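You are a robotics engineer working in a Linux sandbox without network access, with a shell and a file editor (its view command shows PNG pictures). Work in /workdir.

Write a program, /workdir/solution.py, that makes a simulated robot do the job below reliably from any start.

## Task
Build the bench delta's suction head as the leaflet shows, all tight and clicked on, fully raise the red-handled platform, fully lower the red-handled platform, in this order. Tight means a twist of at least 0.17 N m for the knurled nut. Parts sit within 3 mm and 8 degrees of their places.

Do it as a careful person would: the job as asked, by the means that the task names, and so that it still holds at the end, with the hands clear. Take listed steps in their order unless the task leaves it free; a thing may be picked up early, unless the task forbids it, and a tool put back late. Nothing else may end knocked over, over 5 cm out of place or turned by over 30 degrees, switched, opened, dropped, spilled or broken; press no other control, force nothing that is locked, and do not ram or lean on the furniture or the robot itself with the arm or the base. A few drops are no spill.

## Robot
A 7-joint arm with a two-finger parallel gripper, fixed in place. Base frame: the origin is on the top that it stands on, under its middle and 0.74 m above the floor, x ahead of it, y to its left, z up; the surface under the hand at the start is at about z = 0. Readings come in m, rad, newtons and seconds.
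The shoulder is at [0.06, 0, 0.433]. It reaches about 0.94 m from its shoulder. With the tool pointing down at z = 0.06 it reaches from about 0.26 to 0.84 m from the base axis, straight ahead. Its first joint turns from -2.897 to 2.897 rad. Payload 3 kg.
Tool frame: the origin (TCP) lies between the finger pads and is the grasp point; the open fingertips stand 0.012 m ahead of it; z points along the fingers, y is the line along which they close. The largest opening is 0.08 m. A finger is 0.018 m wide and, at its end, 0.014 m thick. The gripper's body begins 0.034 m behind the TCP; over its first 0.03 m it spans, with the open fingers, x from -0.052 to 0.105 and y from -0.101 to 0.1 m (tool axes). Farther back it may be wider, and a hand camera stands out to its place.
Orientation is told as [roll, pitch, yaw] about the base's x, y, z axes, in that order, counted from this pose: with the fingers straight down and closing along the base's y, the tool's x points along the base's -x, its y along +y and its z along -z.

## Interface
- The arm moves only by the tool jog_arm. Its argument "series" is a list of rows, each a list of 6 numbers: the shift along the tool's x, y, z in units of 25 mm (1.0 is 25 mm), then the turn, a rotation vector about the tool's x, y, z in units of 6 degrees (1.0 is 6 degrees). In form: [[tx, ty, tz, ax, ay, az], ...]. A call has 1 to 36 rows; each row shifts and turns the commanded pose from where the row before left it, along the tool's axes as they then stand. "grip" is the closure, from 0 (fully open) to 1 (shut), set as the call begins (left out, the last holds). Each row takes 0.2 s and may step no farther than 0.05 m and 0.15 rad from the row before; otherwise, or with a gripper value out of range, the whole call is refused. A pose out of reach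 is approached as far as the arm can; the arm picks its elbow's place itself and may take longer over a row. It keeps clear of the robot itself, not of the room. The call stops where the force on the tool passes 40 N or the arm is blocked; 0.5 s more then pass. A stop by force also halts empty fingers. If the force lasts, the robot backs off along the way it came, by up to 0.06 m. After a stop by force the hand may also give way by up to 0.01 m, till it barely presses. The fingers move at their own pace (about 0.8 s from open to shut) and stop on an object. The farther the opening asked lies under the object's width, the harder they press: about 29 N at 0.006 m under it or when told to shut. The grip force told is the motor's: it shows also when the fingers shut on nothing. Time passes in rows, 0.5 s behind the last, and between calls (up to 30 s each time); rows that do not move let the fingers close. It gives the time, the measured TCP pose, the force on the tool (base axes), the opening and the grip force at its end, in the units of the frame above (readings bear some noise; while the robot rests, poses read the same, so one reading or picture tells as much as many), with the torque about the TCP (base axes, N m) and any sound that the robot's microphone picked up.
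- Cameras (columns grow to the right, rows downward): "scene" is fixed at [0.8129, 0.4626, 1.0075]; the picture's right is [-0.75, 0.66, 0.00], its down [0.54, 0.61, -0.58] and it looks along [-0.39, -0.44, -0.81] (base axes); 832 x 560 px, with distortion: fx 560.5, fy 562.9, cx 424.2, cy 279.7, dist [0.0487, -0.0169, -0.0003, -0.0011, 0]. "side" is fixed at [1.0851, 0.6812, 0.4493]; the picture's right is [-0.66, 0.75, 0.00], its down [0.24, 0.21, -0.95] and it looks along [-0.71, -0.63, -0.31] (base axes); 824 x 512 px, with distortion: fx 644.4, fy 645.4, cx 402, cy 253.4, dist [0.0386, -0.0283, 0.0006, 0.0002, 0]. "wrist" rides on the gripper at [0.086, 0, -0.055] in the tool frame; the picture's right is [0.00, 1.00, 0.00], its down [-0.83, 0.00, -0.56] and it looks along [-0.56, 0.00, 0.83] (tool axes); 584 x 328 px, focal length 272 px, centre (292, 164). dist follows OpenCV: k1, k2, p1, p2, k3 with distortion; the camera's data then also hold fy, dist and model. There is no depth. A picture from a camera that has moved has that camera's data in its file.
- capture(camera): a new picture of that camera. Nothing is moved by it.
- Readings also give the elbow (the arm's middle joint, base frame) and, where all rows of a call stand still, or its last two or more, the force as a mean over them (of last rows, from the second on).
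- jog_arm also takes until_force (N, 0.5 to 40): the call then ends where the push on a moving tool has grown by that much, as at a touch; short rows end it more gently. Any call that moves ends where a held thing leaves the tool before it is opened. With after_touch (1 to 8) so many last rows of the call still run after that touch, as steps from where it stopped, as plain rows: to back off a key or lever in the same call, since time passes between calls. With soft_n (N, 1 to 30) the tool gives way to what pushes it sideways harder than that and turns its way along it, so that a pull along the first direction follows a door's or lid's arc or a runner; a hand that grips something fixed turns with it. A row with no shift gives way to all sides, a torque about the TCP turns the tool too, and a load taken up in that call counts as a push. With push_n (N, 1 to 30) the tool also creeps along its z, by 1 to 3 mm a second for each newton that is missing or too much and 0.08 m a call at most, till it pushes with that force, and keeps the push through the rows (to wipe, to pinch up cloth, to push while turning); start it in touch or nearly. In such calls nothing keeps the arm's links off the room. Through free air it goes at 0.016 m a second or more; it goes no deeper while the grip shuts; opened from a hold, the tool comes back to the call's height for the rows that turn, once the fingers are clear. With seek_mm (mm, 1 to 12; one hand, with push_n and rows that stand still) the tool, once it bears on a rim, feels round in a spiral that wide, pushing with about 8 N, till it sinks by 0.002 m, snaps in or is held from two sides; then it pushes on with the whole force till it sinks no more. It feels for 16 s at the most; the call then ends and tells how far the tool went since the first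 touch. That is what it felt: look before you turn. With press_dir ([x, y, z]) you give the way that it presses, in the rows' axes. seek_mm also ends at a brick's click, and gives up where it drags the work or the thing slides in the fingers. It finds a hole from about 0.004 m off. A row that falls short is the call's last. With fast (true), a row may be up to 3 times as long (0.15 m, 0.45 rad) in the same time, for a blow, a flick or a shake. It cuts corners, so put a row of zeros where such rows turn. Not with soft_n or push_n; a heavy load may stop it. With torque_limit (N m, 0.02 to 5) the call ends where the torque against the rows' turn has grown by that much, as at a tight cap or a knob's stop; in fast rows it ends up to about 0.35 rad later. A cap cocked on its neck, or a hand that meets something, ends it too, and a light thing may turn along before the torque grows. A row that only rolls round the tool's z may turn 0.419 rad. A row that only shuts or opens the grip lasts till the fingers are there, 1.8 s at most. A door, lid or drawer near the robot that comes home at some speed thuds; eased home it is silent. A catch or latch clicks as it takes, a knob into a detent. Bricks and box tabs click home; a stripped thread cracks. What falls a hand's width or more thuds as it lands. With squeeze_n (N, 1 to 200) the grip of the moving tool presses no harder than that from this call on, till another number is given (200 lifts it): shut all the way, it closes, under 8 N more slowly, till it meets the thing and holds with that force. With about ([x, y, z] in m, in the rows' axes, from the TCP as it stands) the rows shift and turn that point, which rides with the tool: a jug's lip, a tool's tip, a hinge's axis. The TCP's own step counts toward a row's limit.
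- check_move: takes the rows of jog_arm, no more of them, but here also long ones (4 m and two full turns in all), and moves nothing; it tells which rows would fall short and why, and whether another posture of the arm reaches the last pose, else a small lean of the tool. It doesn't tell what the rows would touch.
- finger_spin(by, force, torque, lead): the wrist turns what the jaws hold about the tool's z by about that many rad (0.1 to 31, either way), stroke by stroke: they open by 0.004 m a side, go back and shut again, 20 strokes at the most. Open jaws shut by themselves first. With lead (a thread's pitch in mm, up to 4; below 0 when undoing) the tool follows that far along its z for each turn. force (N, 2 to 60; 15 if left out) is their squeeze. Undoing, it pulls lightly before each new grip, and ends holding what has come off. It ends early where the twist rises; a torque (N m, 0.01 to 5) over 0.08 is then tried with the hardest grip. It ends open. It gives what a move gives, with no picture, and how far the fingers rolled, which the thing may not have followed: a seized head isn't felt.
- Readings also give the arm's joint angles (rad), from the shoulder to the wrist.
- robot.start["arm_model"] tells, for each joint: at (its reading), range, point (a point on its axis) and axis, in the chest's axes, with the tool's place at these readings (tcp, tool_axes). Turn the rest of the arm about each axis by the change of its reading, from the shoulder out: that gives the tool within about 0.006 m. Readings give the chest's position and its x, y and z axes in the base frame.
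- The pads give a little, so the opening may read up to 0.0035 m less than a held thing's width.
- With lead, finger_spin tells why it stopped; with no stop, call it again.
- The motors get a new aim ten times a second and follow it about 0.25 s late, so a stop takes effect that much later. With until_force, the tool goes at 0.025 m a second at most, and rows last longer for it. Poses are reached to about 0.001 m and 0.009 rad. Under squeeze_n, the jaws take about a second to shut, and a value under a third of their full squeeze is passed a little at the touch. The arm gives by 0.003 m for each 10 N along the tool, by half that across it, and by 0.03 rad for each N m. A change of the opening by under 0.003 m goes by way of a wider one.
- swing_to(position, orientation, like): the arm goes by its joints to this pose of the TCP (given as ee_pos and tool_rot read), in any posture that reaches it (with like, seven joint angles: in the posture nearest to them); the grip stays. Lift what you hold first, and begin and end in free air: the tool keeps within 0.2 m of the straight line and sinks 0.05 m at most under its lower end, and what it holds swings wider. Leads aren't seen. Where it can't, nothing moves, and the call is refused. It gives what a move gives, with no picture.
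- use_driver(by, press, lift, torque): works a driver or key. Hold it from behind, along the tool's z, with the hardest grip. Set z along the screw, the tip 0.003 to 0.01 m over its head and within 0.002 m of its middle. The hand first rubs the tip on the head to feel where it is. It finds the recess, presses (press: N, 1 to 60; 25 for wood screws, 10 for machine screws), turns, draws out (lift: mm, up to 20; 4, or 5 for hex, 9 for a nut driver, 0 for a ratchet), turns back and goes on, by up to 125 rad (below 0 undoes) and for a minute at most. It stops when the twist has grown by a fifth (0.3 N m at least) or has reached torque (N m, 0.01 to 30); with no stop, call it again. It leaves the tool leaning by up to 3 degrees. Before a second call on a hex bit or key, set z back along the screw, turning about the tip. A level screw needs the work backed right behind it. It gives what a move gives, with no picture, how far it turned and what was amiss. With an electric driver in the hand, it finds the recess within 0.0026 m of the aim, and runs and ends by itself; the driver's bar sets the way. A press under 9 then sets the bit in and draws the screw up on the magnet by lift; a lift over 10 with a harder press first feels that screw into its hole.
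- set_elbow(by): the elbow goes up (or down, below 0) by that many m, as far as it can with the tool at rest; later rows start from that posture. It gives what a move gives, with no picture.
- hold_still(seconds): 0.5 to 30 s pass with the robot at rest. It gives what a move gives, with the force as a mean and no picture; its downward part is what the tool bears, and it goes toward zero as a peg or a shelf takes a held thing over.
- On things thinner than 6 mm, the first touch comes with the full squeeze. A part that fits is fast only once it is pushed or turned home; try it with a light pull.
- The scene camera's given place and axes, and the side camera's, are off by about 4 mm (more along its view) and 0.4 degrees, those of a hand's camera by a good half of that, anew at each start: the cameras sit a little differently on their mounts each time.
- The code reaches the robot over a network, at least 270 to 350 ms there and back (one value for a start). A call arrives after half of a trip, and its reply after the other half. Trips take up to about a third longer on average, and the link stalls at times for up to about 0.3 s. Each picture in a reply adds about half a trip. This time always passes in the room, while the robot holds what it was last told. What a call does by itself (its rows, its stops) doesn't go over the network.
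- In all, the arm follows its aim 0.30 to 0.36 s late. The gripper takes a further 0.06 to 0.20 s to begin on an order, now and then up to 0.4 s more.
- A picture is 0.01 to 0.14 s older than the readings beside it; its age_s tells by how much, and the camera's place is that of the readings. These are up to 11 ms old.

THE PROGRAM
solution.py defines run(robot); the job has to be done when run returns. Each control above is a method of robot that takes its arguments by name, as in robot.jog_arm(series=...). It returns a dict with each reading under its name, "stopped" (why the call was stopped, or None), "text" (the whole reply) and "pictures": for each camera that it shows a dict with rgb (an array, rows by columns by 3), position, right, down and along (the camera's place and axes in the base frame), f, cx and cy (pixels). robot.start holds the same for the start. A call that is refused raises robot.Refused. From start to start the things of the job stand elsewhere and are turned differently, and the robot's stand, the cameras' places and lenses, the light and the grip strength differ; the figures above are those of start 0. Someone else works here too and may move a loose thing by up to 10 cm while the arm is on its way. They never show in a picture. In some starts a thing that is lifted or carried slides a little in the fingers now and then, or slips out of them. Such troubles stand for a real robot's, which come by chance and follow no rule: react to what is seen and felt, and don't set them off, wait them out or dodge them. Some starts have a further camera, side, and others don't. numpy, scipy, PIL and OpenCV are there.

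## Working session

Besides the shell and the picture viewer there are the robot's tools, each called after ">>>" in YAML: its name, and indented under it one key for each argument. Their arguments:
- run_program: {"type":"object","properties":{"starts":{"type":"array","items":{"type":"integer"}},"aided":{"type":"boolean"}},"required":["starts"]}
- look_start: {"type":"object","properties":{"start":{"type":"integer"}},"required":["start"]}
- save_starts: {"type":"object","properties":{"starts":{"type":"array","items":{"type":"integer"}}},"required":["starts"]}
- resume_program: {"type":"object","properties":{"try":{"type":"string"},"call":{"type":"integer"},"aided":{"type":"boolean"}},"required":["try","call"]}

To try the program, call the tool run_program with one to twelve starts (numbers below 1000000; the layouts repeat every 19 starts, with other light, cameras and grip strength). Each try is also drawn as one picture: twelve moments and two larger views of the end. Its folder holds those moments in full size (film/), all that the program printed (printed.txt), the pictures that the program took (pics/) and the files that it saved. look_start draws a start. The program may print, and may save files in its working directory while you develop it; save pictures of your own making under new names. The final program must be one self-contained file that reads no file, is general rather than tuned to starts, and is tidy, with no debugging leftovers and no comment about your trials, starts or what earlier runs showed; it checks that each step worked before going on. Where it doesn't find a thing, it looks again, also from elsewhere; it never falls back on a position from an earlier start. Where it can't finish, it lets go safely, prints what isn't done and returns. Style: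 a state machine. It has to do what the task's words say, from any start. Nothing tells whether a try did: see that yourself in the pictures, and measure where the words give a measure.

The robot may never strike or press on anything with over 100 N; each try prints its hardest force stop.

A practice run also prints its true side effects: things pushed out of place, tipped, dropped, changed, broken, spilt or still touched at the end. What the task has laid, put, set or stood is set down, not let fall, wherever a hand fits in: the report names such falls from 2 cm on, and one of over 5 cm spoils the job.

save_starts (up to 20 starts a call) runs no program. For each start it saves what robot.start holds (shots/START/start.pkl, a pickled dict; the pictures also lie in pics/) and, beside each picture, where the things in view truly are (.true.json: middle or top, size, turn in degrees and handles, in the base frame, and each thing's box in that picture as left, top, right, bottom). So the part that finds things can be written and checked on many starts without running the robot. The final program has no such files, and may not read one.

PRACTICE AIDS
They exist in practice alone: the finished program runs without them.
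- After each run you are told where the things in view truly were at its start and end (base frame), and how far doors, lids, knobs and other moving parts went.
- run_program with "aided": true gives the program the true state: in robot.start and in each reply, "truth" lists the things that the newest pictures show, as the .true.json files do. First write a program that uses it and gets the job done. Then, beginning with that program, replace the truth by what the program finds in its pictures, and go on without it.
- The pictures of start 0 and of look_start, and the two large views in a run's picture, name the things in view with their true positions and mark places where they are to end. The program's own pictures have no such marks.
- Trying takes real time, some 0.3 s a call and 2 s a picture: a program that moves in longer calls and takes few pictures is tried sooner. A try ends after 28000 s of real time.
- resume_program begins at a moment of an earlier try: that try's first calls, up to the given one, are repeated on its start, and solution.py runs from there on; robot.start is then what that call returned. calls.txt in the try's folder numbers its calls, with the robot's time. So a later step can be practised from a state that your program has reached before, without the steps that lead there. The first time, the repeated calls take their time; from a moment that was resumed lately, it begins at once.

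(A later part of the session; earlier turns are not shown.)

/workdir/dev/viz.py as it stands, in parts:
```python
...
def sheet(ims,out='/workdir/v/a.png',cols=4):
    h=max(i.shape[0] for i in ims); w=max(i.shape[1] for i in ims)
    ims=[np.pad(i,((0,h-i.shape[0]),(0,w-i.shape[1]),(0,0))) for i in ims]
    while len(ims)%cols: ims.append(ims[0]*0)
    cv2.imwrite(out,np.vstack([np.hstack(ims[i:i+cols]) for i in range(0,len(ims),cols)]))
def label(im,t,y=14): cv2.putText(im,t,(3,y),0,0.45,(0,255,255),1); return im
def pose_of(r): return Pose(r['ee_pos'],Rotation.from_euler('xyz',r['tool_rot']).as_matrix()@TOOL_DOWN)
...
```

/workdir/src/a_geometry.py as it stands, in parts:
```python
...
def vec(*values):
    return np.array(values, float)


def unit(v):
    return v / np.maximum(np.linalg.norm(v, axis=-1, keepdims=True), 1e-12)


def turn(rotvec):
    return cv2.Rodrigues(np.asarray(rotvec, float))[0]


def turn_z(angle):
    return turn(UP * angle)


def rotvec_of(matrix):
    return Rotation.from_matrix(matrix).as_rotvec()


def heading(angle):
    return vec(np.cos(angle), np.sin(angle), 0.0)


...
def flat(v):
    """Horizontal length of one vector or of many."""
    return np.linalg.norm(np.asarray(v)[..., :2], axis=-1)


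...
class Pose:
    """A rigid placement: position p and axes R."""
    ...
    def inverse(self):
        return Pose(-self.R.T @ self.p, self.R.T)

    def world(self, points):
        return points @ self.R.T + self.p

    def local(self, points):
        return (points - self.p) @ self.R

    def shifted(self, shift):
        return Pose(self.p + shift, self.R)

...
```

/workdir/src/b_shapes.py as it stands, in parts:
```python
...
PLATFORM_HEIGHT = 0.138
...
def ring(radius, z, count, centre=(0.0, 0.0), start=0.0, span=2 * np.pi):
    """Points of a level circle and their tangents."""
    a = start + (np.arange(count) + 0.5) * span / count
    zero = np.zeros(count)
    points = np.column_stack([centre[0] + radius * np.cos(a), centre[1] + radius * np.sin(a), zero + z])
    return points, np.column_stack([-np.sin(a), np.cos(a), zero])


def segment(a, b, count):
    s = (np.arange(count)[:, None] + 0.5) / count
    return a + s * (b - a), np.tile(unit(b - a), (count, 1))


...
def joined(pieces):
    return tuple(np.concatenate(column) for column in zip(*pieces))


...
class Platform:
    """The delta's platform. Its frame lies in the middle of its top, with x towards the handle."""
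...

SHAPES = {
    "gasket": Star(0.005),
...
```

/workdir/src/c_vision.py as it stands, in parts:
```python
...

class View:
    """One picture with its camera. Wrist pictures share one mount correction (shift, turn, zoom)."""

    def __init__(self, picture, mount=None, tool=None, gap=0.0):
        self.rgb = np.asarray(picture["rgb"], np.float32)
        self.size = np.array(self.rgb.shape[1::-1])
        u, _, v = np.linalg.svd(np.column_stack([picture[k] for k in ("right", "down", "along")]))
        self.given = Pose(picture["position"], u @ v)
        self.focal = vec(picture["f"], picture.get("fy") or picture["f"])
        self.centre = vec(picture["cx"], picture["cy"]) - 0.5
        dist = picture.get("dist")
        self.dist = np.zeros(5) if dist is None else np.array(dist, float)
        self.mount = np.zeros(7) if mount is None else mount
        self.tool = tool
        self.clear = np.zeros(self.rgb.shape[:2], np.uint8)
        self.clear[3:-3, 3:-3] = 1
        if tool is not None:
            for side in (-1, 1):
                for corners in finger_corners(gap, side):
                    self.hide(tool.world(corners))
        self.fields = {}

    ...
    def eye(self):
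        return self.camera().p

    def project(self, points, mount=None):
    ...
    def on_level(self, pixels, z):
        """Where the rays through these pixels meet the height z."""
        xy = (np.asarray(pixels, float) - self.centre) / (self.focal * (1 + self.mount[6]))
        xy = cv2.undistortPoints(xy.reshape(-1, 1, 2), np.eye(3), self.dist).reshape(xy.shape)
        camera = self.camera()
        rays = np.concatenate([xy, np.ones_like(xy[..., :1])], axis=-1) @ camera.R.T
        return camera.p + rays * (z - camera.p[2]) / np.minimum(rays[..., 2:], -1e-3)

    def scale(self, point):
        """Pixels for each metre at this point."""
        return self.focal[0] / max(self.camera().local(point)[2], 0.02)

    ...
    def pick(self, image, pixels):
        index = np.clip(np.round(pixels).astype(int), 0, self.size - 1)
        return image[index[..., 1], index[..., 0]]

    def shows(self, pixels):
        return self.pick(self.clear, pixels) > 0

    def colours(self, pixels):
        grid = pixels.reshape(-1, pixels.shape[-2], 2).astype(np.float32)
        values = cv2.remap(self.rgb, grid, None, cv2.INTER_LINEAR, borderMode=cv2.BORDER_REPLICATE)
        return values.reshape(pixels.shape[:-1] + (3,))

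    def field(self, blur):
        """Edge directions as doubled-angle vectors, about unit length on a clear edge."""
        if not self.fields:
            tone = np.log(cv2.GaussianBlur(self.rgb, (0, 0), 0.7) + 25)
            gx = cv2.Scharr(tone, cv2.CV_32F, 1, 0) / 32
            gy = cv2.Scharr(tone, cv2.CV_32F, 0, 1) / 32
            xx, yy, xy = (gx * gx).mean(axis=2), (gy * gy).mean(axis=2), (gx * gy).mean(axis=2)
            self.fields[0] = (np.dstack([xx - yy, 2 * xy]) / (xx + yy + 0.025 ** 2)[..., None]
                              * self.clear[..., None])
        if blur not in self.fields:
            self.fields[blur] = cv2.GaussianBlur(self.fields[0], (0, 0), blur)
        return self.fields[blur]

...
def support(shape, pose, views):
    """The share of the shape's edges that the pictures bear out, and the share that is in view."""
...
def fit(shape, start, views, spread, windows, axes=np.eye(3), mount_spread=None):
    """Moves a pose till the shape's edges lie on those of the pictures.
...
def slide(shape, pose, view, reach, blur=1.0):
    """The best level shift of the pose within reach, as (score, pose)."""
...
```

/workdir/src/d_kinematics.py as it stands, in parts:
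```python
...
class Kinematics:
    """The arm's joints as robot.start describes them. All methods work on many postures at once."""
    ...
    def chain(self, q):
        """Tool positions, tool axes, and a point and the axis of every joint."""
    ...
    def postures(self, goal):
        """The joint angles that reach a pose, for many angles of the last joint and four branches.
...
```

View /workdir/v/a.png

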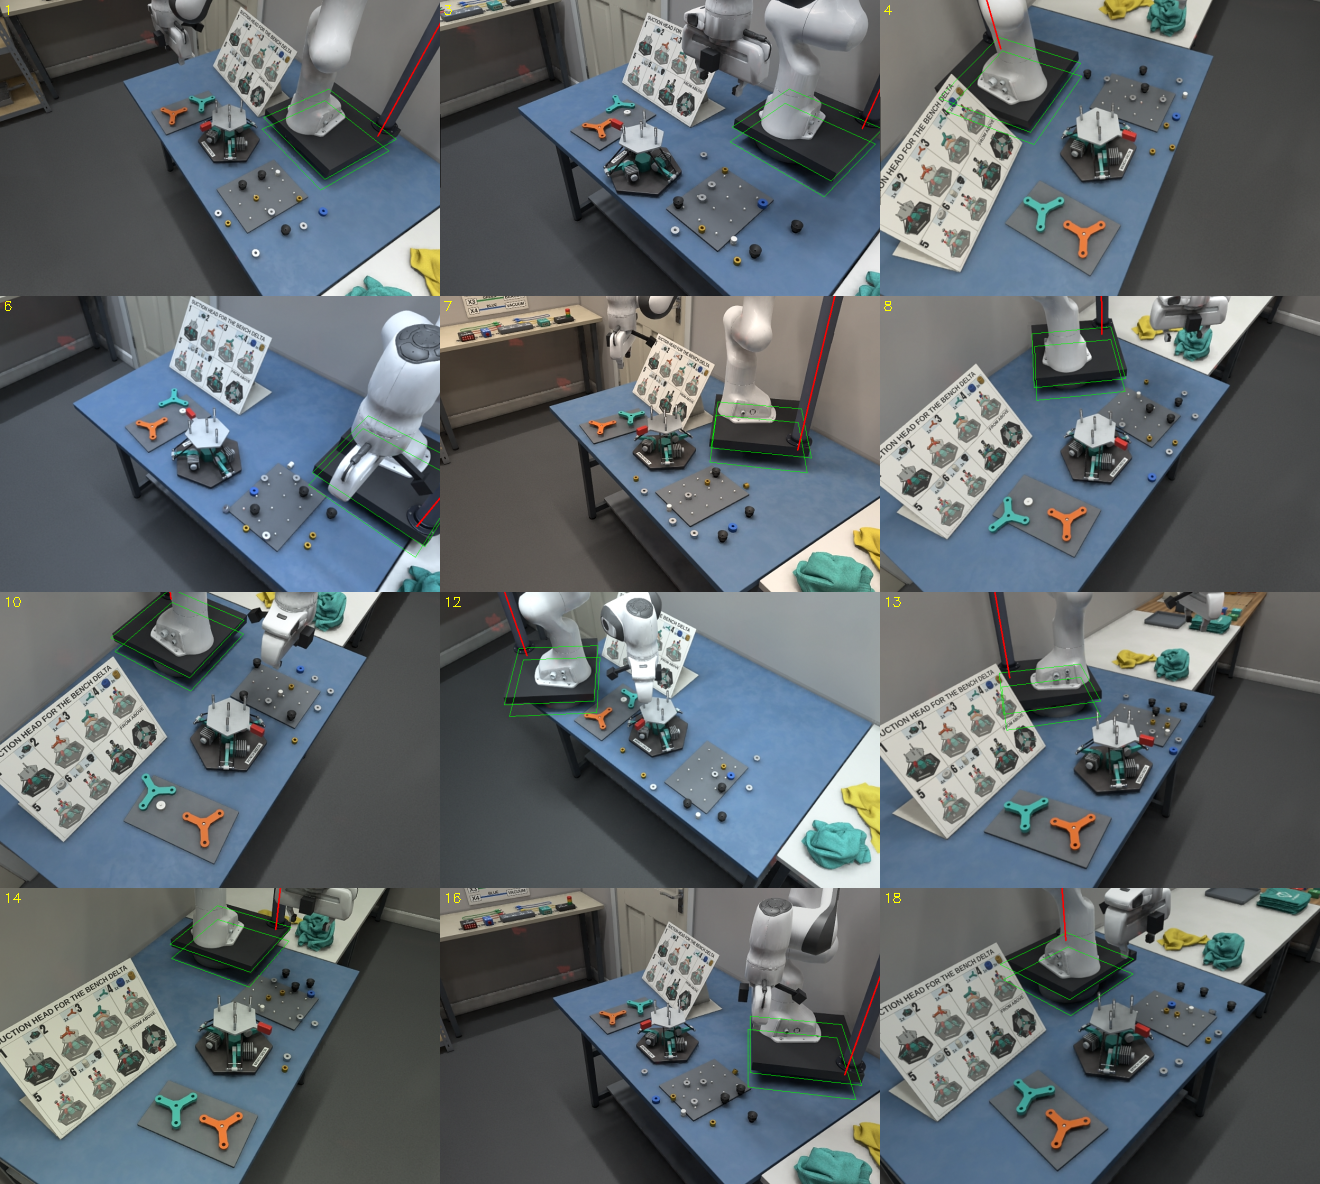

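```bash
cd /workdir; python - <<'E'
import sys,pickle; sys.path.insert(0,'dev')
from viz import *
np.set_printoptions(precision=2,suppress=True,linewidth=170)
for run in ('006_start0','011_start0','014_start19','014_start38'):
    L=[l for l in pickle.load(open(f'runs/{run}/log.pkl','rb')) if l['cam']=='wrist']
    A=[];b=[]
    for l in L:
        T=pose_of(l['reading']); v=View(l); A.append(np.hstack([T.R,np.eye(3)])); b.append(v.given.p-T.p)
    C=np.array([(pose_of(l['reading']).inverse()@View(l).given).p for l in L])*1000
    A=np.vstack(A); b=np.concatenate(b); x=np.linalg.lstsq(A,b,rcond=None)[0]
    print(run,len(L),'cam in tool mean',C.mean(0),'sd',C.std(0),'| two-term',x*1000,'res',np.std(A@x-b)*1000)
    Rs=np.array([np.degrees(rotvec_of((pose_of(l['reading']).inverse()@View(l).given).R@(pose_of(L[0]['reading']).inverse()@View(L[0]).given).R.T)) for l in L]); print('   rot sd',Rs.std(0))
C=[];Rm=[]
for s in range(38):
    st=pickle.load(open(f'shots/{s}/start.pkl','rb')); c=pose_of(st).inverse()@View(st['pictures']['wrist']).given; C.append(c.p*1000); Rm.append(c.R)
    m=st['arm_model']; 
    if s<6: print(s,(np.array(m['tcp'])+st['chest position']-np.array(st['ee_pos']))*1000, c.p*1000)
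print(np.mean(C,0),np.std(C,0)); np.set_printoptions(precision=4); print(np.mean(Rm,0)); print(st['pictures']['wrist']['position'],st['pictures']['wrist']['right'])
E
```

```text
006_start0 14 cam in tool mean [ 85.98  -0.19 -54.04] sd [0.55 0.54 0.16] | two-term [ 85.57  -0.09 -54.23  -0.76  -0.41  -0.17] res 0.14911358914820377
   rot sd [0.06 0.07 0.04]
011_start0 11 cam in tool mean [ 86.3    0.07 -54.03] sd [0.17 0.5  0.13] | two-term [ 85.54   0.06 -73.73  -0.65  -0.62 -19.7 ] res 0.12996586077595687
   rot sd [0.03 0.04 0.03]
014_start19 15 cam in tool mean [ 85.16   0.53 -54.13] sd [0.25 0.32 0.24] | two-term [ 85.91   0.04 -54.31   0.43   0.86  -0.17] res 0.18557122951892643
   rot sd [0.05 0.07 0.07]
014_start38 15 cam in tool mean [ 85.76  -0.76 -54.27] sd [0.31 0.2  0.2 ] | two-term [ 85.53  -0.14 -63.42   0.19  -0.7   -9.14] res 0.19732951964829104
   rot sd [0.04 0.04 0.05]
0 [0.2 0.2 0. ] [ 86.2  -0.3 -54.2]
1 [-0.1  0.2 -0.1] [ 85.2  -0.1 -54.2]
2 [0.3 0.1 0. ] [ 85.9  -0.7 -54.1]
3 [ 0.  -0.4  0.1] [ 84.9  -0.3 -54. ]
4 [-0.1  0.   0.4] [ 86.2  -0.9 -54.2]
5 [ 0.   0.  -0.2] [ 85.7   0.7 -53.9]
[ 85.64  -0.12 -54.06] [0.67 0.68 0.16]
[[-0.0001 -0.827  -0.5621]
 [ 1.      0.     -0.0002]
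 [ 0.0002 -0.5621  0.827 ]]
[0.2591 0.2148 0.4406] [ 0.0006  1.     -0.0012]
```

```bash
cd /workdir; python - <<'E'
import sys,pickle; sys.path.insert(0,'dev')
from viz import *
mount=np.array([-0.0014,0.0001,0.0055,-0.0061,0.0006,0.0016,0])
PLAT=Pose([0.35955,-0.08568,0.1372],turn_z(-0.001))
L=[l for l in pickle.load(open('runs/006_start0/log.pkl','rb')) if l['cam']=='wrist']
ims=[]
for i,l in enumerate(L):
    v=View(l,mount); print(i,l.get('tag'),np.round(v.eye-PLAT.p,3))
def ov(v,z=1.5):
    im=cv2.resize(np.clip(v.rgb[...,::-1],0,255).astype(np.uint8),None,fx=z,fy=z,interpolation=cv2.INTER_CUBIC)
    def pl(P,c,cl=True): cv2.polylines(im,[((v.project(PLAT.world(np.array(P))-UP*0.138)+.5)*z).astype(np.int32)],cl,c,1)
    pl([0.121*heading(a)+UP*0.01 for a in np.radians(np.arange(30,390,60))],(0,255,0))
    pl([0.121*heading(a)+UP*0.01 for a in np.radians(np.arange(0,360,60))],(0,255,255))
    for zz in (0.134,0.15): pl([[.082,-.009,zz],[.11,-.009,zz],[.11,.009,zz],[.082,.009,zz]],(255,0,0))
    for a in np.radians([60,180,300]): pl([0.13*heading(a)+UP*0.0,0.13*heading(a)+UP*0.06,0.06*heading(a)+UP*0.13],(255,0,255),False)
    return im
st=pickle.load(open('shots/0/start.pkl','rb'))
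s=View(st['pictures']['side']); im=ov(s,3); c=s.project(PLAT.p-UP*0.05)*3
sheet([ov(View(L[i],mount),1.1) for i in (0,3,9)]+[cv2.getRectSubPix(im,(640,360),(float(c[0]),float(c[1])))],cols=2)
E
```

```text
0 cal [-0.11  -0.002  0.184]
1 cal [-0.03  -0.     0.191]
2 cal [-0.111  0.     0.161]
3 cal [-0.067 -0.126  0.185]
4 cal [-0.109 -0.05   0.192]
5 cal [-0.001 -0.093  0.164]
6 cal [ 0.08  -0.045  0.163]
7 cal [0.104 0.02  0.186]
8 cal [ 0.001 -0.165  0.272]
9 cal [-0.08   0.044  0.163]
10 cal [-0.002  0.092  0.164]
11 closed [-0.084 -0.003  0.128]
12 touch [-0.084 -0.003  0.121]
13 touch2 [-0.083 -0.003  0.121]
```

View /workdir/v/a.png

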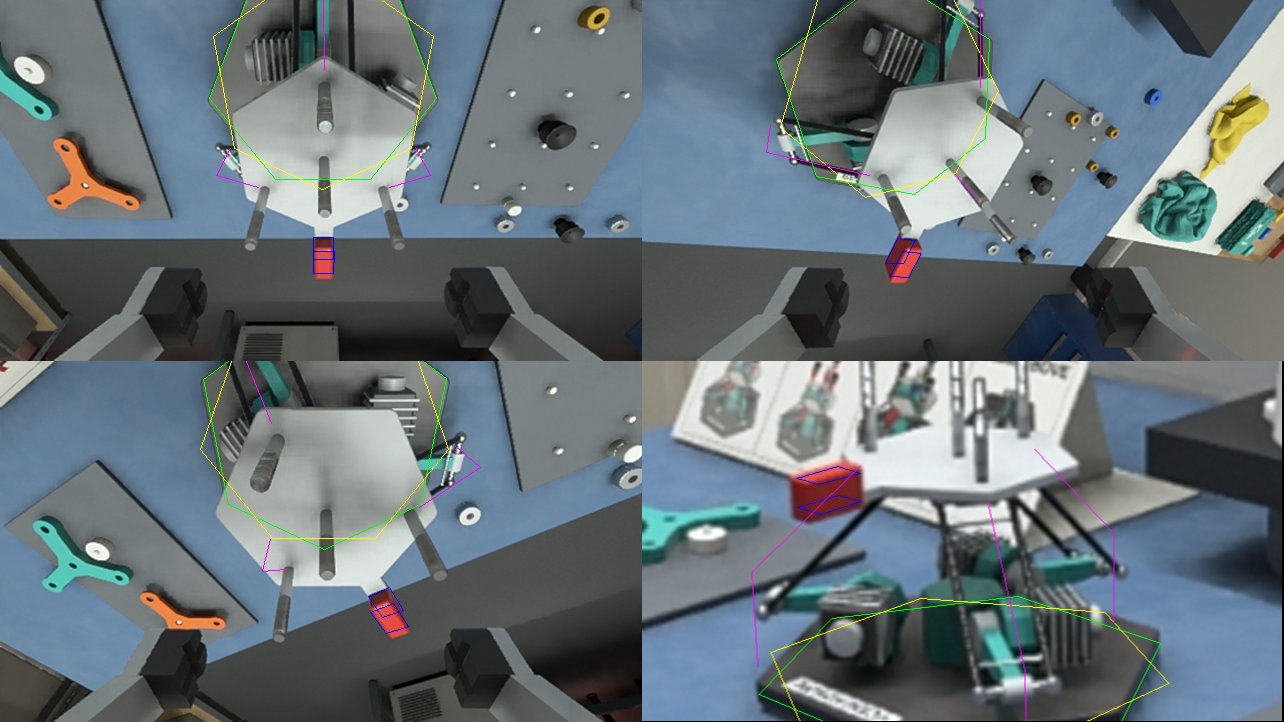

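```bash
cd /workdir; cat > dev/common.py <<'E'
import sys,pickle,json,glob,time; sys.path.insert(0,'/workdir/dev')
from viz import *
np.set_printoptions(precision=3,suppress=True,linewidth=170)
def start(s): return pickle.load(open(f'/workdir/shots/{s}/start.pkl','rb'))
def truth(s):
    T={}
    for f in glob.glob(f'/workdir/shots/{s}/pics/*.true.json')+glob.glob(f'/workdir/shots/{s}/*.true.json'):
        j=json.load(open(f)); j=j if isinstance(j,list) else j.get('things',j)
        for t in j: T[(t['name'],tuple(t['centre']))]=t
    return list(T.values())
def true_platform(T):
    d=[t for t in T if 'delta' in t['name']][0]
    return Pose([*d['centre'][:2],0.138],turn_z(np.radians(d['yaw']-90)))
E
python - <<'E'
import sys; sys.path.insert(0,'dev')
from common import *
from scipy.optimize import least_squares
v=View(start(0)['pictures']['scene'])
px=np.array([[333,127],[432,215],[488,97],[371,14]],float)
def corners(x):
    P=Pose([x[0],x[1],0],turn_z(x[2])); W,H,l=x[3:]
    return P.world(np.array([[0,-W/2,0],[0,W/2,0],[-H*np.sin(l),W/2,H*np.cos(l)],[-H*np.sin(l),-W/2,H*np.cos(l)]]))
r=least_squares(lambda x:(v.project(corners(x))-px).ravel(),[.2,-.4,0,.4,.28,.3]); print(r.x,r.fun)
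P=Pose([*r.x[:2],0],turn_z(r.x[2])); print(P.local(v.on_level([489,177],0)))
ims=[]
for s in (0,3,12,13,6,16):
    st=start(s)
    for c in ('side','wrist'): ims.append(label(cv2.resize(st['pictures'][c]['rgb'][...,::-1],(330,200),interpolation=cv2.INTER_AREA),f'{s}{c}'))
sheet(ims,cols=4)
print([s for s in range(38) if 'side' not in start(s)['pictures']])
E
```

```text
[ 0.189 -0.42  -0.027  0.417  0.302  0.533] [ 0.224 -0.009 -0.24  -0.034  0.228 -0.007 -0.22   0.051]
[-0.195  0.203  0.   ]
[]
```

View /workdir/v/a.png

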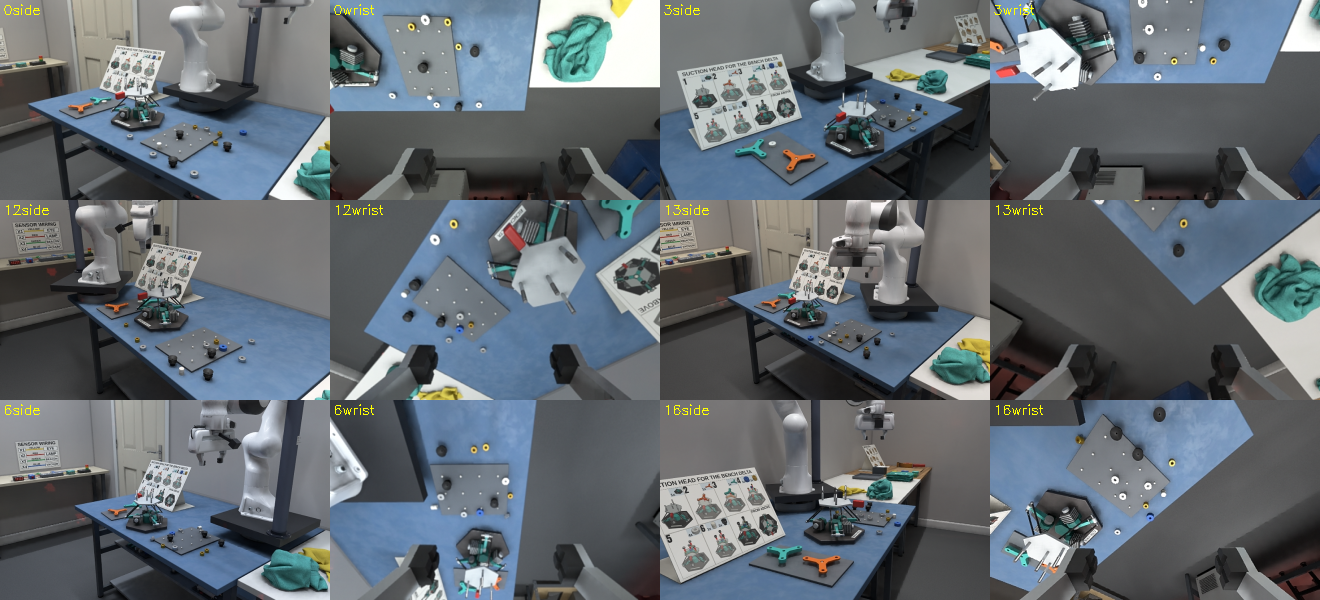

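```bash
cd /workdir; cat > src/e_terrain.py <<'E'
from d_kinematics import *  #dev

# ------------------------------------------------------------------ clearance


def box_points(x, y, z, spacing):
    """A grid of points that fills a box."""
    sides = [np.linspace(low, high, int(np.ceil((high - low) / spacing - 1e-6)) + 1) for low, high in (x, y, z)]
    return np.stack(np.meshgrid(*sides), axis=-1).reshape(-1, 3)


def finger_points(gap, spacing=0.0046):
    g = gap / 2
    one = np.vstack([box_points((-0.009, 0.009), (g, g + 0.014), (-0.010, 0.012), spacing),
                     box_points((-0.011, 0.011), (g + 0.006, g + 0.022), (-0.022, -0.022), spacing)])
    return np.vstack([one, one * vec(1, -1, 1)])


def body_points(spacing):
    return np.vstack([box_points((-0.03, 0.03), (-0.101, 0.101), (-0.034, -0.034), spacing),
                      box_points((-0.03, 0.03), (-0.101, 0.101), (-0.1, -0.065), 0.035),
                      box_points((-0.052, -0.04), (-0.02, 0.02), (-0.06, -0.036), spacing),
                      box_points((0.04, 0.09), (-0.025, 0.025), (-0.038, -0.038), spacing),
                      box_points((0.105, 0.105), (-0.025, 0.025), (-0.07, -0.045), spacing),
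                      ring(0.05, -0.14, 12)[0], ring(0.05, -0.2, 12)[0]])


BODY_FINE, BODY_COARSE = body_points(0.012), body_points(0.026)


class Terrain:
    """How high things stand within a square of the table, on a grid."""

    def __init__(self, centre, half, cell):
        self.corner, self.cell = centre[:2] - half, cell
        self.height = np.zeros((int(2 * half / cell),) * 2, np.float32)
        self.grown = {}

    def grid(self, z=0.0):
        steps = np.arange(len(self.height)) * self.cell
        x, y = np.meshgrid(self.corner[0] + steps, self.corner[1] + steps)
        return np.dstack([x, y, np.full_like(x, z)])

    def cells(self, points):
        return np.round((points[..., :2] - self.corner) / self.cell).astype(np.int32)

    def at(self, layer, points):
        index = np.clip(self.cells(points), 0, len(self.height) - 1)
        return layer[index[..., 1], index[..., 0]]

    def footprint(self, points):
        layer = np.zeros(self.height.shape, np.uint8)
        return cv2.fillConvexPoly(layer, cv2.convexHull(self.cells(points)), 1) > 0

    def add(self, points):
        """Enters something that fills the outline of these points, up to the highest of them."""
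        self.height = np.maximum(self.height, self.footprint(points) * np.float32(points[:, 2].max()))

    def clearance(self, points, margin):
        """How far each point is over all that stands within the margin round it."""
        if margin not in self.grown:
            self.grown[margin] = cv2.dilate(self.height, disc(margin / self.cell))
        return points[..., 2] - self.at(self.grown[margin], points)

    def hand_clearance(self, tool, gap):
        """The room under the fingers and under the hand's body."""
        return (self.clearance(tool.world(finger_points(gap)), 0.002).min(),
                self.clearance(tool.world(BODY_FINE), 0.007).min())


def disc(radius):
    return cv2.getStructuringElement(cv2.MORPH_ELLIPSE, (2 * int(round(radius)) + 1,) * 2)
E
cat > src/f_arm.py <<'E'
from e_terrain import *  #dev

# ----------------------------------------------------------------------- arm

WRIST_CAMERA = Pose([0.0856, 0.0, -0.0541], [[0, -0.827, -0.562], [1, 0, 0], [0, -0.562, 0.827]])
STILL = [0.0] * 6


class Trouble(Exception):
    """A step did not go as planned."""


class Slipped(Trouble):
    """The held part has left the fingers."""


class Arm:
    """Moves the arm, and keeps the last readings and the commanded pose."""

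    def __init__(self, robot):
        self.robot = robot
        self.reading = robot.start
        self.kin = Kinematics(robot.start)
        self.aim = self.pose
        self.load = np.zeros((0, 3))        # outline of what is held, in the tool frame
        self.mount = np.zeros(7)            # correction of the wrist camera's place
        self.offsets = []                   # between the tool's readings and the camera's

    @property
    def pose(self):
        turned = Rotation.from_euler("xyz", self.reading["tool_rot"]).as_matrix()
        return Pose(self.reading["ee_pos"], turned @ TOOL_DOWN)

    @property
    def joints(self):
        return np.array(self.reading["joint angles"])

    @property
    def gap(self):
        return self.reading["finger_gap"]

    @property
    def stopped(self):
        return self.reading["stopped"] or ""

    def call(self, control, **arguments):
        self.reading = getattr(self.robot, control)(**arguments)
        before, self.aim = self.aim, self.pose
        if len(self.load) and ("left the tool" in self.stopped or self.gap < 0.003):
            self.load = self.load[:0]
            raise Slipped("the part slipped out of the fingers")
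        return before

    def view(self, picture):
        """A wrist picture as a View in the frame of the tool's readings."""
        tool = Pose(picture["position"], np.column_stack([picture[k] for k in ("right", "down", "along")]))
        tool = tool @ WRIST_CAMERA.inverse()
        self.offsets.append(self.pose.p - tool.p)
        offset = np.median(self.offsets, axis=0)
        return View({**picture, "position": picture["position"] + offset}, self.mount, tool.shifted(offset), self.gap)

    def look(self):
        return self.view(self.robot.capture(camera="wrist")["pictures"]["wrist"])

    def grip(self, gap, **options):
        self.aim = self.call("jog_arm", series=[STILL], grip=float(np.clip(1 - gap / 0.08, 0, 1)), **options)

    def jog(self, goal, step=0.02, **options):
        """Goes straight to a pose; tells whether it got there without a stop."""
        way, twist = goal.p - self.aim.p, rotvec_of(self.aim.R.T @ goal.R)
        count = int(np.clip(np.ceil(max(np.linalg.norm(way) / step, np.linalg.norm(twist) / 0.1)), 1, 36))
        rows = [np.concatenate([way @ self.aim.R @ turn(twist * i / count) / 0.025, twist / np.radians(6)]) / count
                for i in range(count)]
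        start = self.call("jog_arm", series=np.array(rows).tolist(), **options)
        if "on the row's line" in self.stopped:
            share = (self.pose.p - start.p) @ way / max(way @ way, 1e-12)
            self.aim = Pose(start.p + share * way, start.R @ turn(share * twist))
        elif not self.stopped and "out of reach" not in self.reading["text"]:
            self.aim = goal
            return True
        return False

    def shift(self, way, step=0.02, **options):
        return self.jog(self.aim.shifted(way), step, **options)

    def swing(self, q):
        goal = self.kin.pose(q)
        self.call("swing_to", position=goal.p.tolist(), like=q.tolist(),
                  orientation=Rotation.from_matrix(goal.R @ TOOL_DOWN).as_euler("xyz").tolist())
        if self.stopped:
            raise Trouble(self.stopped)
        self.aim = goal

    # ---- planning

    def clearance(self, q, terrain, gap=None):
        """For each posture, the least room under the hand with its load, and under the links."""
        p, R, points, axes = self.kin.chain(q)
        hand = np.vstack([finger_points(self.gap if gap is None else gap, 0.03), BODY_COARSE, self.load])
        hand = hand @ R.transpose(0, 2, 1) + p[:, None]
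        elbow, wrist, hinge = points[:, 3], points[:, 4], axes[:, 5]
        links = np.stack([elbow, (elbow + wrist) / 2, wrist + 0.06 * hinge, wrist - 0.06 * hinge], axis=1)
        room = terrain.clearance(links, 0.08) - 0.06
        room[flat(links - self.kin.shoulder) < 0.18] = 1.0      # there stands only the arm's own column
        return np.minimum(terrain.clearance(hand, 0.016).min(axis=1), room.min(axis=1))

    def posture(self, poses, terrain, roll_room=0.0, gap=None):
        """The best way to hold the first pose and to go on from it to the others: cost and joints."""
        ways = np.array([self.kin.postures(pose) for pose in poses])
        ways = ways[:, ~np.isnan(ways).any(axis=(0, 2))]
        q = ways[0]
        if not len(q):
            return np.inf, None
        room = self.kin.room(ways).min(axis=0)
        elbow = self.kin.chain(q)[2][:, 3] - self.kin.shoulder
        aside = unit(np.cross(poses[0].p - self.kin.shoulder, UP))
        cost = ((0.02 / room).sum(axis=1) + 3 * np.abs(elbow @ aside) + 6 * np.maximum(0, -elbow[:, 2])
                + np.abs(q) @ vec(0, 0, 0.1, 0, 0.08, 0, 0) + 0.2 * np.ptp(ways, axis=0).max(axis=1)
                + 2 * np.maximum(0, roll_room - room[:, 6]) + 0.04 * np.abs(q - self.joints).max(axis=1))
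        best = np.argsort(cost)[:12]
        cost = cost[best] + np.where(self.clearance(q[best], terrain, gap) < 0.008, np.inf, 0)
        return cost.min(), q[best][cost.argmin()]

    def raised(self, q, z):
        """A posture like q with the tool at least at the height z."""
        pose = self.kin.pose(q)
        out = (pose.p - self.kin.shoulder) * vec(1, 1, 0)
        for nearest, farthest in ((0.0, 1.0), (0.35, 0.65)):
            place = self.kin.shoulder * vec(1, 1, 0) + unit(out) * np.clip(flat(out), nearest, farthest)
            ways = self.kin.postures(Pose(place + UP * max(z, pose.p[2]), pose.R))
            cost = np.linalg.norm(ways - q, axis=1) + 0.03 / self.kin.room(ways).min(axis=1)
            if np.nanmin(np.append(cost, np.inf)) < (1.0 if nearest == 0 else np.inf):
                return ways[np.nanargmin(cost)]
        return q - vec(0, 0.3, 0, 0, 0, 0, 0) * (q[1] > 0)

    def routes(self, goal, terrain):
        """Lists of postures that lead to the goal in free air, the shortest and lowest first."""
        start = self.joints
        options = [[start, goal]]
        for z in (0.15, 0.25, 0.33, 0.42):
            up, over = self.raised(start, z), self.raised(goal, z)
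            options += [[start, up, goal], [start, over, goal], [start, up, over, goal]]
        ends = self.clearance(np.array([start, goal]), terrain).min()
        rated = []
        for route in options:
            path = np.vstack([np.linspace(a, b, int(np.abs(b - a).max() / 0.03) + 2) for a, b in zip(route, route[1:])])
            if self.clearance(path, terrain).min() >= min(0.012, ends - 0.002):
                length = np.abs(np.diff(route, axis=0)).max(axis=1).sum()
                rated.append((length + 0.5 * len(route) + 6 * self.kin.chain(path)[0][:, 2].max(), route[1:]))
        return [route for _, route in sorted(rated, key=lambda item: item[0])]

    def legs(self, start, goal):
        """Splits a swing so that each piece keeps near its own straight line."""
        p = self.kin.chain(np.linspace(start, goal, 11))[0]
        stray = np.linalg.norm(p - np.linspace(p[0], p[-1], 11), axis=1).max()
        if stray < 0.12 and p[:, 2].min() > min(p[0, 2], p[-1, 2]) - 0.03:
            return [goal]
        return self.legs(start, (start + goal) / 2) + self.legs((start + goal) / 2, goal)

    def travel(self, goal, terrain):
        """Goes to a posture, over and round what stands on the table."""
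        lack = 0.012 - self.clearance(self.joints[None], terrain)[0]
        if lack > 0.005:
            self.shift(UP * min(lack, 0.12))
        for attempt in range(5):
            for route in self.routes(goal, terrain)[attempt:attempt + 1]:
                try:
                    for stop in route:
                        for q in self.legs(self.joints, stop):
                            if np.abs(q - self.joints).max() > 0.002:
                                self.swing(q)
                    return
                except self.robot.Refused:
                    pass
        raise Trouble("no free way to the next place")
E
grep -n "out of reach" -r runs/*/printed.txt | head -3 | cut -c1-700
```

```text
(no output)
```

```bash
cd /workdir; python - <<'E'
import sys; sys.path.insert(0,'dev')
from common import *
np.set_printoptions(precision=2)
for cam in ('scene','side','wrist'):
  out=[]
  for s in range(38):
    st=start(s); v=View(st['pictures'][cam]); t=np.log(cv2.GaussianBlur(v.rgb,(0,0),1.2)+8)
    B=t[...,2]-t[...,0]; G=t[...,1]-(t[...,0]+t[...,2])/2
    n=np.percentile(B,20); m=B>n+0.3
    near=np.abs(B-n)<0.08
    out.append((n,np.median(B[near]),np.median(G[near]),np.median(B[m])-np.median(B[near]) if m.mean()>0.01 else np.nan,np.median(G[m])-np.median(G[near]) if m.mean()>0.01 else np.nan,m.mean(),np.median(t.mean(-1)[m]) if m.mean()>0.01 else np.nan))
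  out=np.array(out); print(cam); print(np.nanpercentile(out,[0,10,50,90,100],axis=0))
E
```

```text
scene
[[-0.19 -0.16 -0.01  0.4  -0.    0.21  4.64]
 [-0.11 -0.08 -0.    0.4   0.    0.22  4.71]
 [-0.04 -0.01  0.01  0.41  0.    0.26  4.83]
 [ 0.01  0.05  0.02  0.45  0.01  0.29  4.99]
 [ 0.12  0.15  0.05  0.47  0.01  0.3   5.04]]
side
[[-0.29 -0.27 -0.01  0.42 -0.01  0.16  4.69]
 [-0.13 -0.1  -0.    0.45  0.    0.17  4.73]
 [-0.07 -0.05  0.01  0.47  0.    0.22  4.79]
 [ 0.02  0.04  0.02  0.48  0.01  0.25  4.92]
 [ 0.1   0.13  0.04  0.49  0.01  0.26  5.03]]
wrist
[[-0.19 -0.17 -0.02  0.38 -0.    0.14  4.46]
 [-0.1  -0.07 -0.01  0.39  0.    0.2   4.71]
 [-0.02 -0.    0.01  0.4   0.    0.23  4.94]
 [ 0.04  0.05  0.02  0.41  0.01  0.33  5.07]
 [ 0.08  0.09  0.03  0.46  0.01  0.4   5.19]]
```

```bash
cd /workdir; python - <<'E'
import re
s=open('src/b_shapes.py').read()
s=s.replace('''SHAPES = {''','''class Leaflet:
    """The leaning board. Its frame lies in the middle of its foot, with x towards the reader."""

    WIDTH, LENGTH, LEAN, BASE = 0.42, 0.297, np.radians(30), 0.2

    def face(self, across, along):
        """Points of the board, by shares of its half width and of its length."""
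        across, along = np.broadcast_arrays(across, along)
        return np.stack([-along * self.LENGTH * np.sin(self.LEAN), across * self.WIDTH / 2,
                         along * self.LENGTH * np.cos(self.LEAN)], axis=-1).reshape(-1, 3)

    def outline(self, eye):
        corners = self.face(vec(-1, 1, 1, -1), vec(0, 0, 1, 1))
        return joined([segment(corners[k - 1], corners[k], 24) for k in range(4)])


SHAPES = {''')
open('src/b_shapes.py','w').write(s)
s=open('src/c_vision.py').read()
s=s.replace('''    def __init__(self, picture, mount=None, tool=None, gap=0.0):
        self.rgb = np.asarray(picture["rgb"], np.float32)
''','''    def __init__(self, picture, mount=None, tool=None, gap=0.0, cast=None):
        self.rgb = np.asarray(picture["rgb"], np.float32)
        self.cast = colour_cast(self.rgb) if cast is None else cast
''')
s=s.replace('''class View:''','''def tones(rgb):
    """Brightness, blue over red, and green over both, on a log scale."""
    return np.log(rgb + 8) @ np.array([[1 / 3, -1, -0.5], [1 / 3, 0, 1], [1 / 3, 1, -0.5]], np.float32)


def colour_cast(rgb):
    """The tones of grey in a picture that shows much of the room."""
    tone = tones(cv2.GaussianBlur(rgb, (0, 0), 1.2)).reshape(-1, 3)
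    grey = np.abs(tone[:, 1] - np.percentile(tone[:, 1], 20)) < 0.1
    return np.median(tone[grey], axis=0) * vec(0, 1, 1)


def is_table(tone):
    return (np.abs(tone[..., 1] - 0.44) < 0.22) & (np.abs(tone[..., 2]) < 0.08)


class View:''')
s=s.replace('''    def field(self, blur):''','''    def tones_at(self, points):
        """The tones that the picture has at a grid of points, and which of them it shows."""
        pixels = self.project(points)
        return tones(self.colours(pixels)) - self.cast, self.shows(pixels)

    def field(self, blur):''')
open('src/c_vision.py','w').write(s)
s=open('src/f_arm.py').read()
s=s.replace('''        self.offsets = []                   # between the tool's readings and the camera's
''','''        self.offsets = []                   # between the tool's readings and the camera's
        self.cast = colour_cast(np.float32(robot.start["pictures"]["wrist"]["rgb"]))
''')
s=s.replace('''        return View({**picture, "position": picture["position"] + offset}, self.mount, tool.shifted(offset), self.gap)''','''        picture = {**picture, "position": picture["position"] + offset}
        return View(picture, self.mount, tool.shifted(offset), self.gap, self.cast)''')
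open('src/f_arm.py','w').write(s)
E
cat > src/g_finding.py <<'E'
from f_arm import *  #dev

# -------------------------------------------------------- finding the fixtures

HANDLE = vec(0.096, 0.0, 0.004)     # its middle, in the platform's frame
LEVEL = [1, 1, 0, 0, 0, 1]          # what stands on the table only slides and turns


def blobs(mask, smallest=1):
    """The connected parts of a mask, each as its (column, row) pixels."""
    count, labels, stats, _ = cv2.connectedComponentsWithStats(mask.astype(np.uint8))
    return [np.argwhere(labels == i)[:, ::-1] for i in range(1, count) if stats[i, 4] >= smallest]


def find_platform(views):
    """The platform's pose from its red handle and its six edges, or None."""
    shape, found = Platform(), []
    for view in views:
        tone = tones(cv2.GaussianBlur(view.rgb, (0, 0), 1.0)) - view.cast
        red = (tone[..., 1] < -0.5) & (tone[..., 2] < -0.15) & (view.clear > 0)
        for blob in blobs(red, 30):
            handle = view.on_level(blob.mean(axis=0), PLATFORM_HEIGHT + 0.008)
            if flat(handle) > 1.0 or not 0.012 < np.sqrt(len(blob)) / view.scale(handle) < 0.05:
                continue
            handle[2] = PLATFORM_HEIGHT
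            tries = [slide(shape, Pose(handle - HANDLE[0] * heading(a), turn_z(a)), view, 0.012, 2.0)
                     for a in np.radians(np.arange(0, 360, 6))]
            for _, pose in sorted(tries, key=lambda item: -item[0])[:3]:
                pose = fit(shape, pose, [view], vec(0.01, 0.01, 0, 0, 0, 0.1), (5, 3, 2))
                share, shown = support(shape, pose, [view])
                found.append((share * shown * min(1.0, view.scale(pose.p) / 900), share, pose))
    _, share, pose = max(found, key=lambda item: item[0], default=(0, 0, None))
    return pose if share > 0.35 else None


def find_leaflet(views, places):
    """The leaflet's pose, as a pale board whose foot is at one of these places, or None."""
    shape, across = Leaflet(), np.linspace(-0.9, 0.9, 7)
    paper = shape.face(across, vec(0.08, 0.36, 0.64, 0.92)[:, None])
    foot = shape.face(across, 0.0) + vec(0.025, 0, 0)
    rim = np.vstack([shape.face(vec(-1.2, 1.2)[:, None], vec(0.25, 0.5, 0.75)), shape.face(across, 1.13)])
    points, yaws = np.vstack([paper, foot, rim]), np.radians(np.arange(0, 360, 10))
    scores = np.zeros((len(yaws), len(places)))
    for view in views:
        tone = tones(view.rgb) - view.cast
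        table = is_table(tone)
        pale = (tone[..., 0] > np.median(tone[..., 0][table] if table.any() else tone[..., 0]) + 0.2) & ~table
        pale = cv2.blur(cv2.morphologyEx(np.float32(pale), cv2.MORPH_CLOSE, disc(7)), (7, 7))
        for i, yaw in enumerate(yaws):
            pixels = view.project(places[:, None] + points @ turn_z(yaw).T)
            white, blue = view.pick(pale, pixels), view.pick(table, pixels)
            merit = np.hstack([(white - 0.5 - blue)[:, :len(paper)], (0.5 * blue - white)[:, len(paper):]])
            scores[i] += (merit * view.shows(pixels)).sum(axis=1)
    found = []
    for i, k in zip(*np.unravel_index(np.argsort(-scores, axis=None)[:6], scores.shape)):
        pose = fit(shape, Pose(places[k], turn_z(yaws[i])), views, vec(0.02, 0.02, 0, 0, 0, 0.1), (14, 10, 7, 4))
        found.append((max(support(shape, fit(shape, pose, [view], 0.01 * np.array(LEVEL), (4, 2)), [view])[0]
                          for view in views), pose))
    share, pose = max(found, key=lambda item: item[0])
    return pose if share > 0.3 else None
E
cat > dev/t5.py <<'E'
import sys; sys.path.insert(0,'/workdir/dev')
from common import *
from g_finding import *
ims=[]
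for s in range(int(sys.argv[1]),int(sys.argv[2])):
    st=start(s); V=[View(st['pictures'][c]) for c in ('scene','side')]+[View(st['pictures']['wrist'],None,pose_of(st),0.08)]
    P=true_platform(truth(s)); t=time.time(); F=find_platform(V); t1=time.time()-t
    G=Terrain(np.zeros(3),1.05,0.03); g=G.grid(); tone,sh=V[0].tones_at(g); m=is_table(tone)&sh
    m=G.footprint(np.array([g[r,c] for c,r in max(blobs(m),key=len)]))
    t=time.time(); Lf=find_leaflet([V[0],V[2]] if s>=19 else V,g[m]); t2=time.time()-t
    print(s,None if F is None else (np.round((F.p-P.p)*1000,1),round(np.degrees(rotvec_of(F.R@P.R.T)[2]),1)),'%.1f %.1f'%(t1,t2),None if Lf is None else (Lf.p[:2],round(np.degrees(rotvec_of(Lf.R)[2])),'rel',P.local(Lf.p)[:2]))
E
python dev/t5.py 0 19 & python dev/t5.py 19 38 > /tmp/b.txt; wait; cat /tmp/b.txt
```

```text
0 (array([13.4,  5. ,  0. ]), np.float64(0.3)) 1.6 2.0 (array([ 0.18 , -0.427]), -2, 'rel', array([-0.18 , -0.342]))
1 (array([-11.1, -13.2,   0. ]), np.float64(0.5)) 1.8 1.8 (array([ 0.109, -0.416]), -3, 'rel', array([-0.201, -0.281]))
2 (array([-3.1, -6. ,  0. ]), np.float64(-0.1)) 1.7 2.6 (array([0.116, 0.419]), -90, 'rel', array([-0.194,  0.604]))
3 (array([1.7, 1.3, 0. ]), np.float64(-0.6)) 1.7 2.2 (array([ 0.177, -0.498]), -3, 'rel', array([ 0.214, -0.324]))
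4 (array([-7.7,  6.4,  0. ]), np.float64(0.5)) 0.9 2.3 (array([ 0.138, -0.345]), 11, 'rel', array([-0.222, -0.26 ]))
5 (array([-0.3,  1.6,  0. ]), np.float64(-0.0)) 1.4 2.2 (array([ 0.488, -0.267]), 34, 'rel', array([-0.203, -0.249]))
6 (array([ 4.2, -2.7, -0. ]), np.float64(0.2)) 1.3 2.1 (array([0.739, 0.118]), 88, 'rel', array([ 0.331, -0.188]))
7 (array([ 8.6, -4.7,  0. ]), np.float64(0.3)) 1.6 2.3 (array([ 0.409, -0.113]), 42, 'rel', array([-0.151, -0.284]))
8 (array([-0.9, -3.1,  0. ]), np.float64(-0.5)) 1.5 2.1 (array([ 0.501, -0.281]), 54, 'rel', array([-0.204, -0.269]))
9 (array([ 1. , -5.5,  0. ]), np.float64(0.0)) 1.4 2.3 (array([ 0.051, -0.504]), -2, 'rel', array([-0.209, -0.319]))
10 (array([11.8, -8.3,  0. ]), np.float64(-0.3)) 2.2 2.2 (array([ 0.18, -0.54]), -3, 'rel', array([-0.18 , -0.305]))
11 (array([-0.9,  7.9,  0. ]), np.float64(0.4)) 1.5 2.3 (array([ 0.631, -0.398]), 43, 'rel', array([-0.196, -0.343]))
12 (array([ 0.8, -3.2,  0. ]), np.float64(0.5)) 2.1 1.7 (array([0.305, 0.074]), -133, 'rel', array([-0.178, -0.301]))
13 (array([4.5, 3.3, 0. ]), np.float64(0.0)) 1.0 2.0 (array([-0.242, -0.444]), -41, 'rel', array([-0.264, -0.211]))
14 (array([-5. ,  0.8,  0. ]), np.float64(0.1)) 1.4 2.2 (array([0.732, 0.106]), 82, 'rel', array([-0.204, -0.297]))
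15 (array([-1.6,  3. ,  0. ]), np.float64(-0.2)) 2.5 2.1 (array([ 0.109, -0.399]), 2, 'rel', array([-0.201, -0.214]))
16 (array([-6.7,  0.2,  0. ]), np.float64(-0.2)) 1.0 2.2 (array([ 0.548, -0.297]), 39, 'rel', array([-0.182, -0.312]))
17 (array([ 1.2,  0.7, -0. ]), np.float64(0.1)) 0.9 2.1 (array([-0.283, -0.486]), -45, 'rel', array([-0.166, -0.31 ]))
18 (array([13.9, -4.5,  0. ]), np.float64(0.2)) 1.5 2.2 (array([ 0.158, -0.445]), 7, 'rel', array([-0.202, -0.26 ]))
19 (array([  4.7, -12.9,   0. ]), np.float64(0.2)) 1.0 1.4 (array([ 0.165, -0.449]), -1, 'rel', array([-0.195, -0.364]))
20 (array([-12.4,  -8.1,  -0. ]), np.float64(0.1)) 1.6 1.3 (array([ 0.112, -0.397]), -3, 'rel', array([-0.198, -0.262]))
21 (array([-12.2,   3. ,   0. ]), np.float64(0.2)) 0.9 1.5 (array([ 0.134, -0.502]), -1, 'rel', array([-0.176, -0.317]))
22 (array([-9. , -0.7, -0. ]), np.float64(0.1)) 1.4 1.3 (array([ 0.166, -0.507]), -3, 'rel', array([ 0.22 , -0.337]))
23 (array([-2.5,  1. ,  0. ]), np.float64(-0.2)) 1.9 1.3 (array([ 0.151, -0.363]), 10, 'rel', array([-0.209, -0.278]))
24 (array([-1.5, -1.8,  0. ]), np.float64(0.1)) 1.9 1.3 (array([ 0.497, -0.268]), 36, 'rel', array([-0.198, -0.256]))
25 (array([-6.8, -4.7,  0. ]), np.float64(0.4)) 1.5 1.4 (array([0.746, 0.122]), 89, 'rel', array([ 0.337, -0.183]))
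26 (array([-2.6, -6.9,  0. ]), np.float64(0.4)) 1.4 1.2 (array([ 0.406, -0.118]), 43, 'rel', array([-0.157, -0.286]))
27 (array([-0.2, -3.5,  0. ]), np.float64(-0.4)) 1.5 1.5 (array([ 0.512, -0.287]), 54, 'rel', array([-0.2 , -0.28]))
28 (array([-0.7,  2.7,  0. ]), np.float64(-0.1)) 1.0 1.1 (array([-0.008, -0.345]), 140, 'rel', array([-0.268, -0.16 ]))
29 (array([-0.4, -4.9, -0. ]), np.float64(0.5)) 1.6 1.5 (array([ 0.176, -0.543]), -3, 'rel', array([-0.184, -0.308]))
30 (array([1.2, 3.6, 0. ]), np.float64(0.2)) 1.5 1.3 (array([ 0.648, -0.399]), 42, 'rel', array([-0.185, -0.356]))
31 (array([ 1.6, 10. ,  0. ]), np.float64(-0.4)) 1.5 1.5 (array([ 0.958, -0.557]), 135, 'rel', array([-0.194,  0.607]))
32 (array([-2.3, -0.3,  0. ]), np.float64(0.2)) 1.4 1.5 (array([-0.216, -0.432]), -42, 'rel', array([-0.252, -0.185]))
33 (array([ 2.4, -0.3,  0. ]), np.float64(0.0)) 1.5 1.5 (array([0.711, 0.109]), 81, 'rel', array([-0.201, -0.276]))
34 (array([ 4.8, -4.9,  0. ]), np.float64(-0.2)) 1.5 1.4 (array([0.174, 0.428]), -90, 'rel', array([-0.136,  0.613]))
35 (array([-13.2,   0.7,   0. ]), np.float64(-1.0)) 1.7 1.4 (array([ 0.526, -0.311]), 38, 'rel', array([-0.208, -0.307]))
36 (array([-0.1, -0.7,  0. ]), np.float64(0.3)) 1.5 1.6 (array([-0.309, -0.495]), -44, 'rel', array([-0.178, -0.333]))
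37 (array([-2.7, -4. ,  0. ]), np.float64(0.2)) 1.4 1.3 (array([ 0.143, -0.464]), 8, 'rel', array([-0.217, -0.279]))
```

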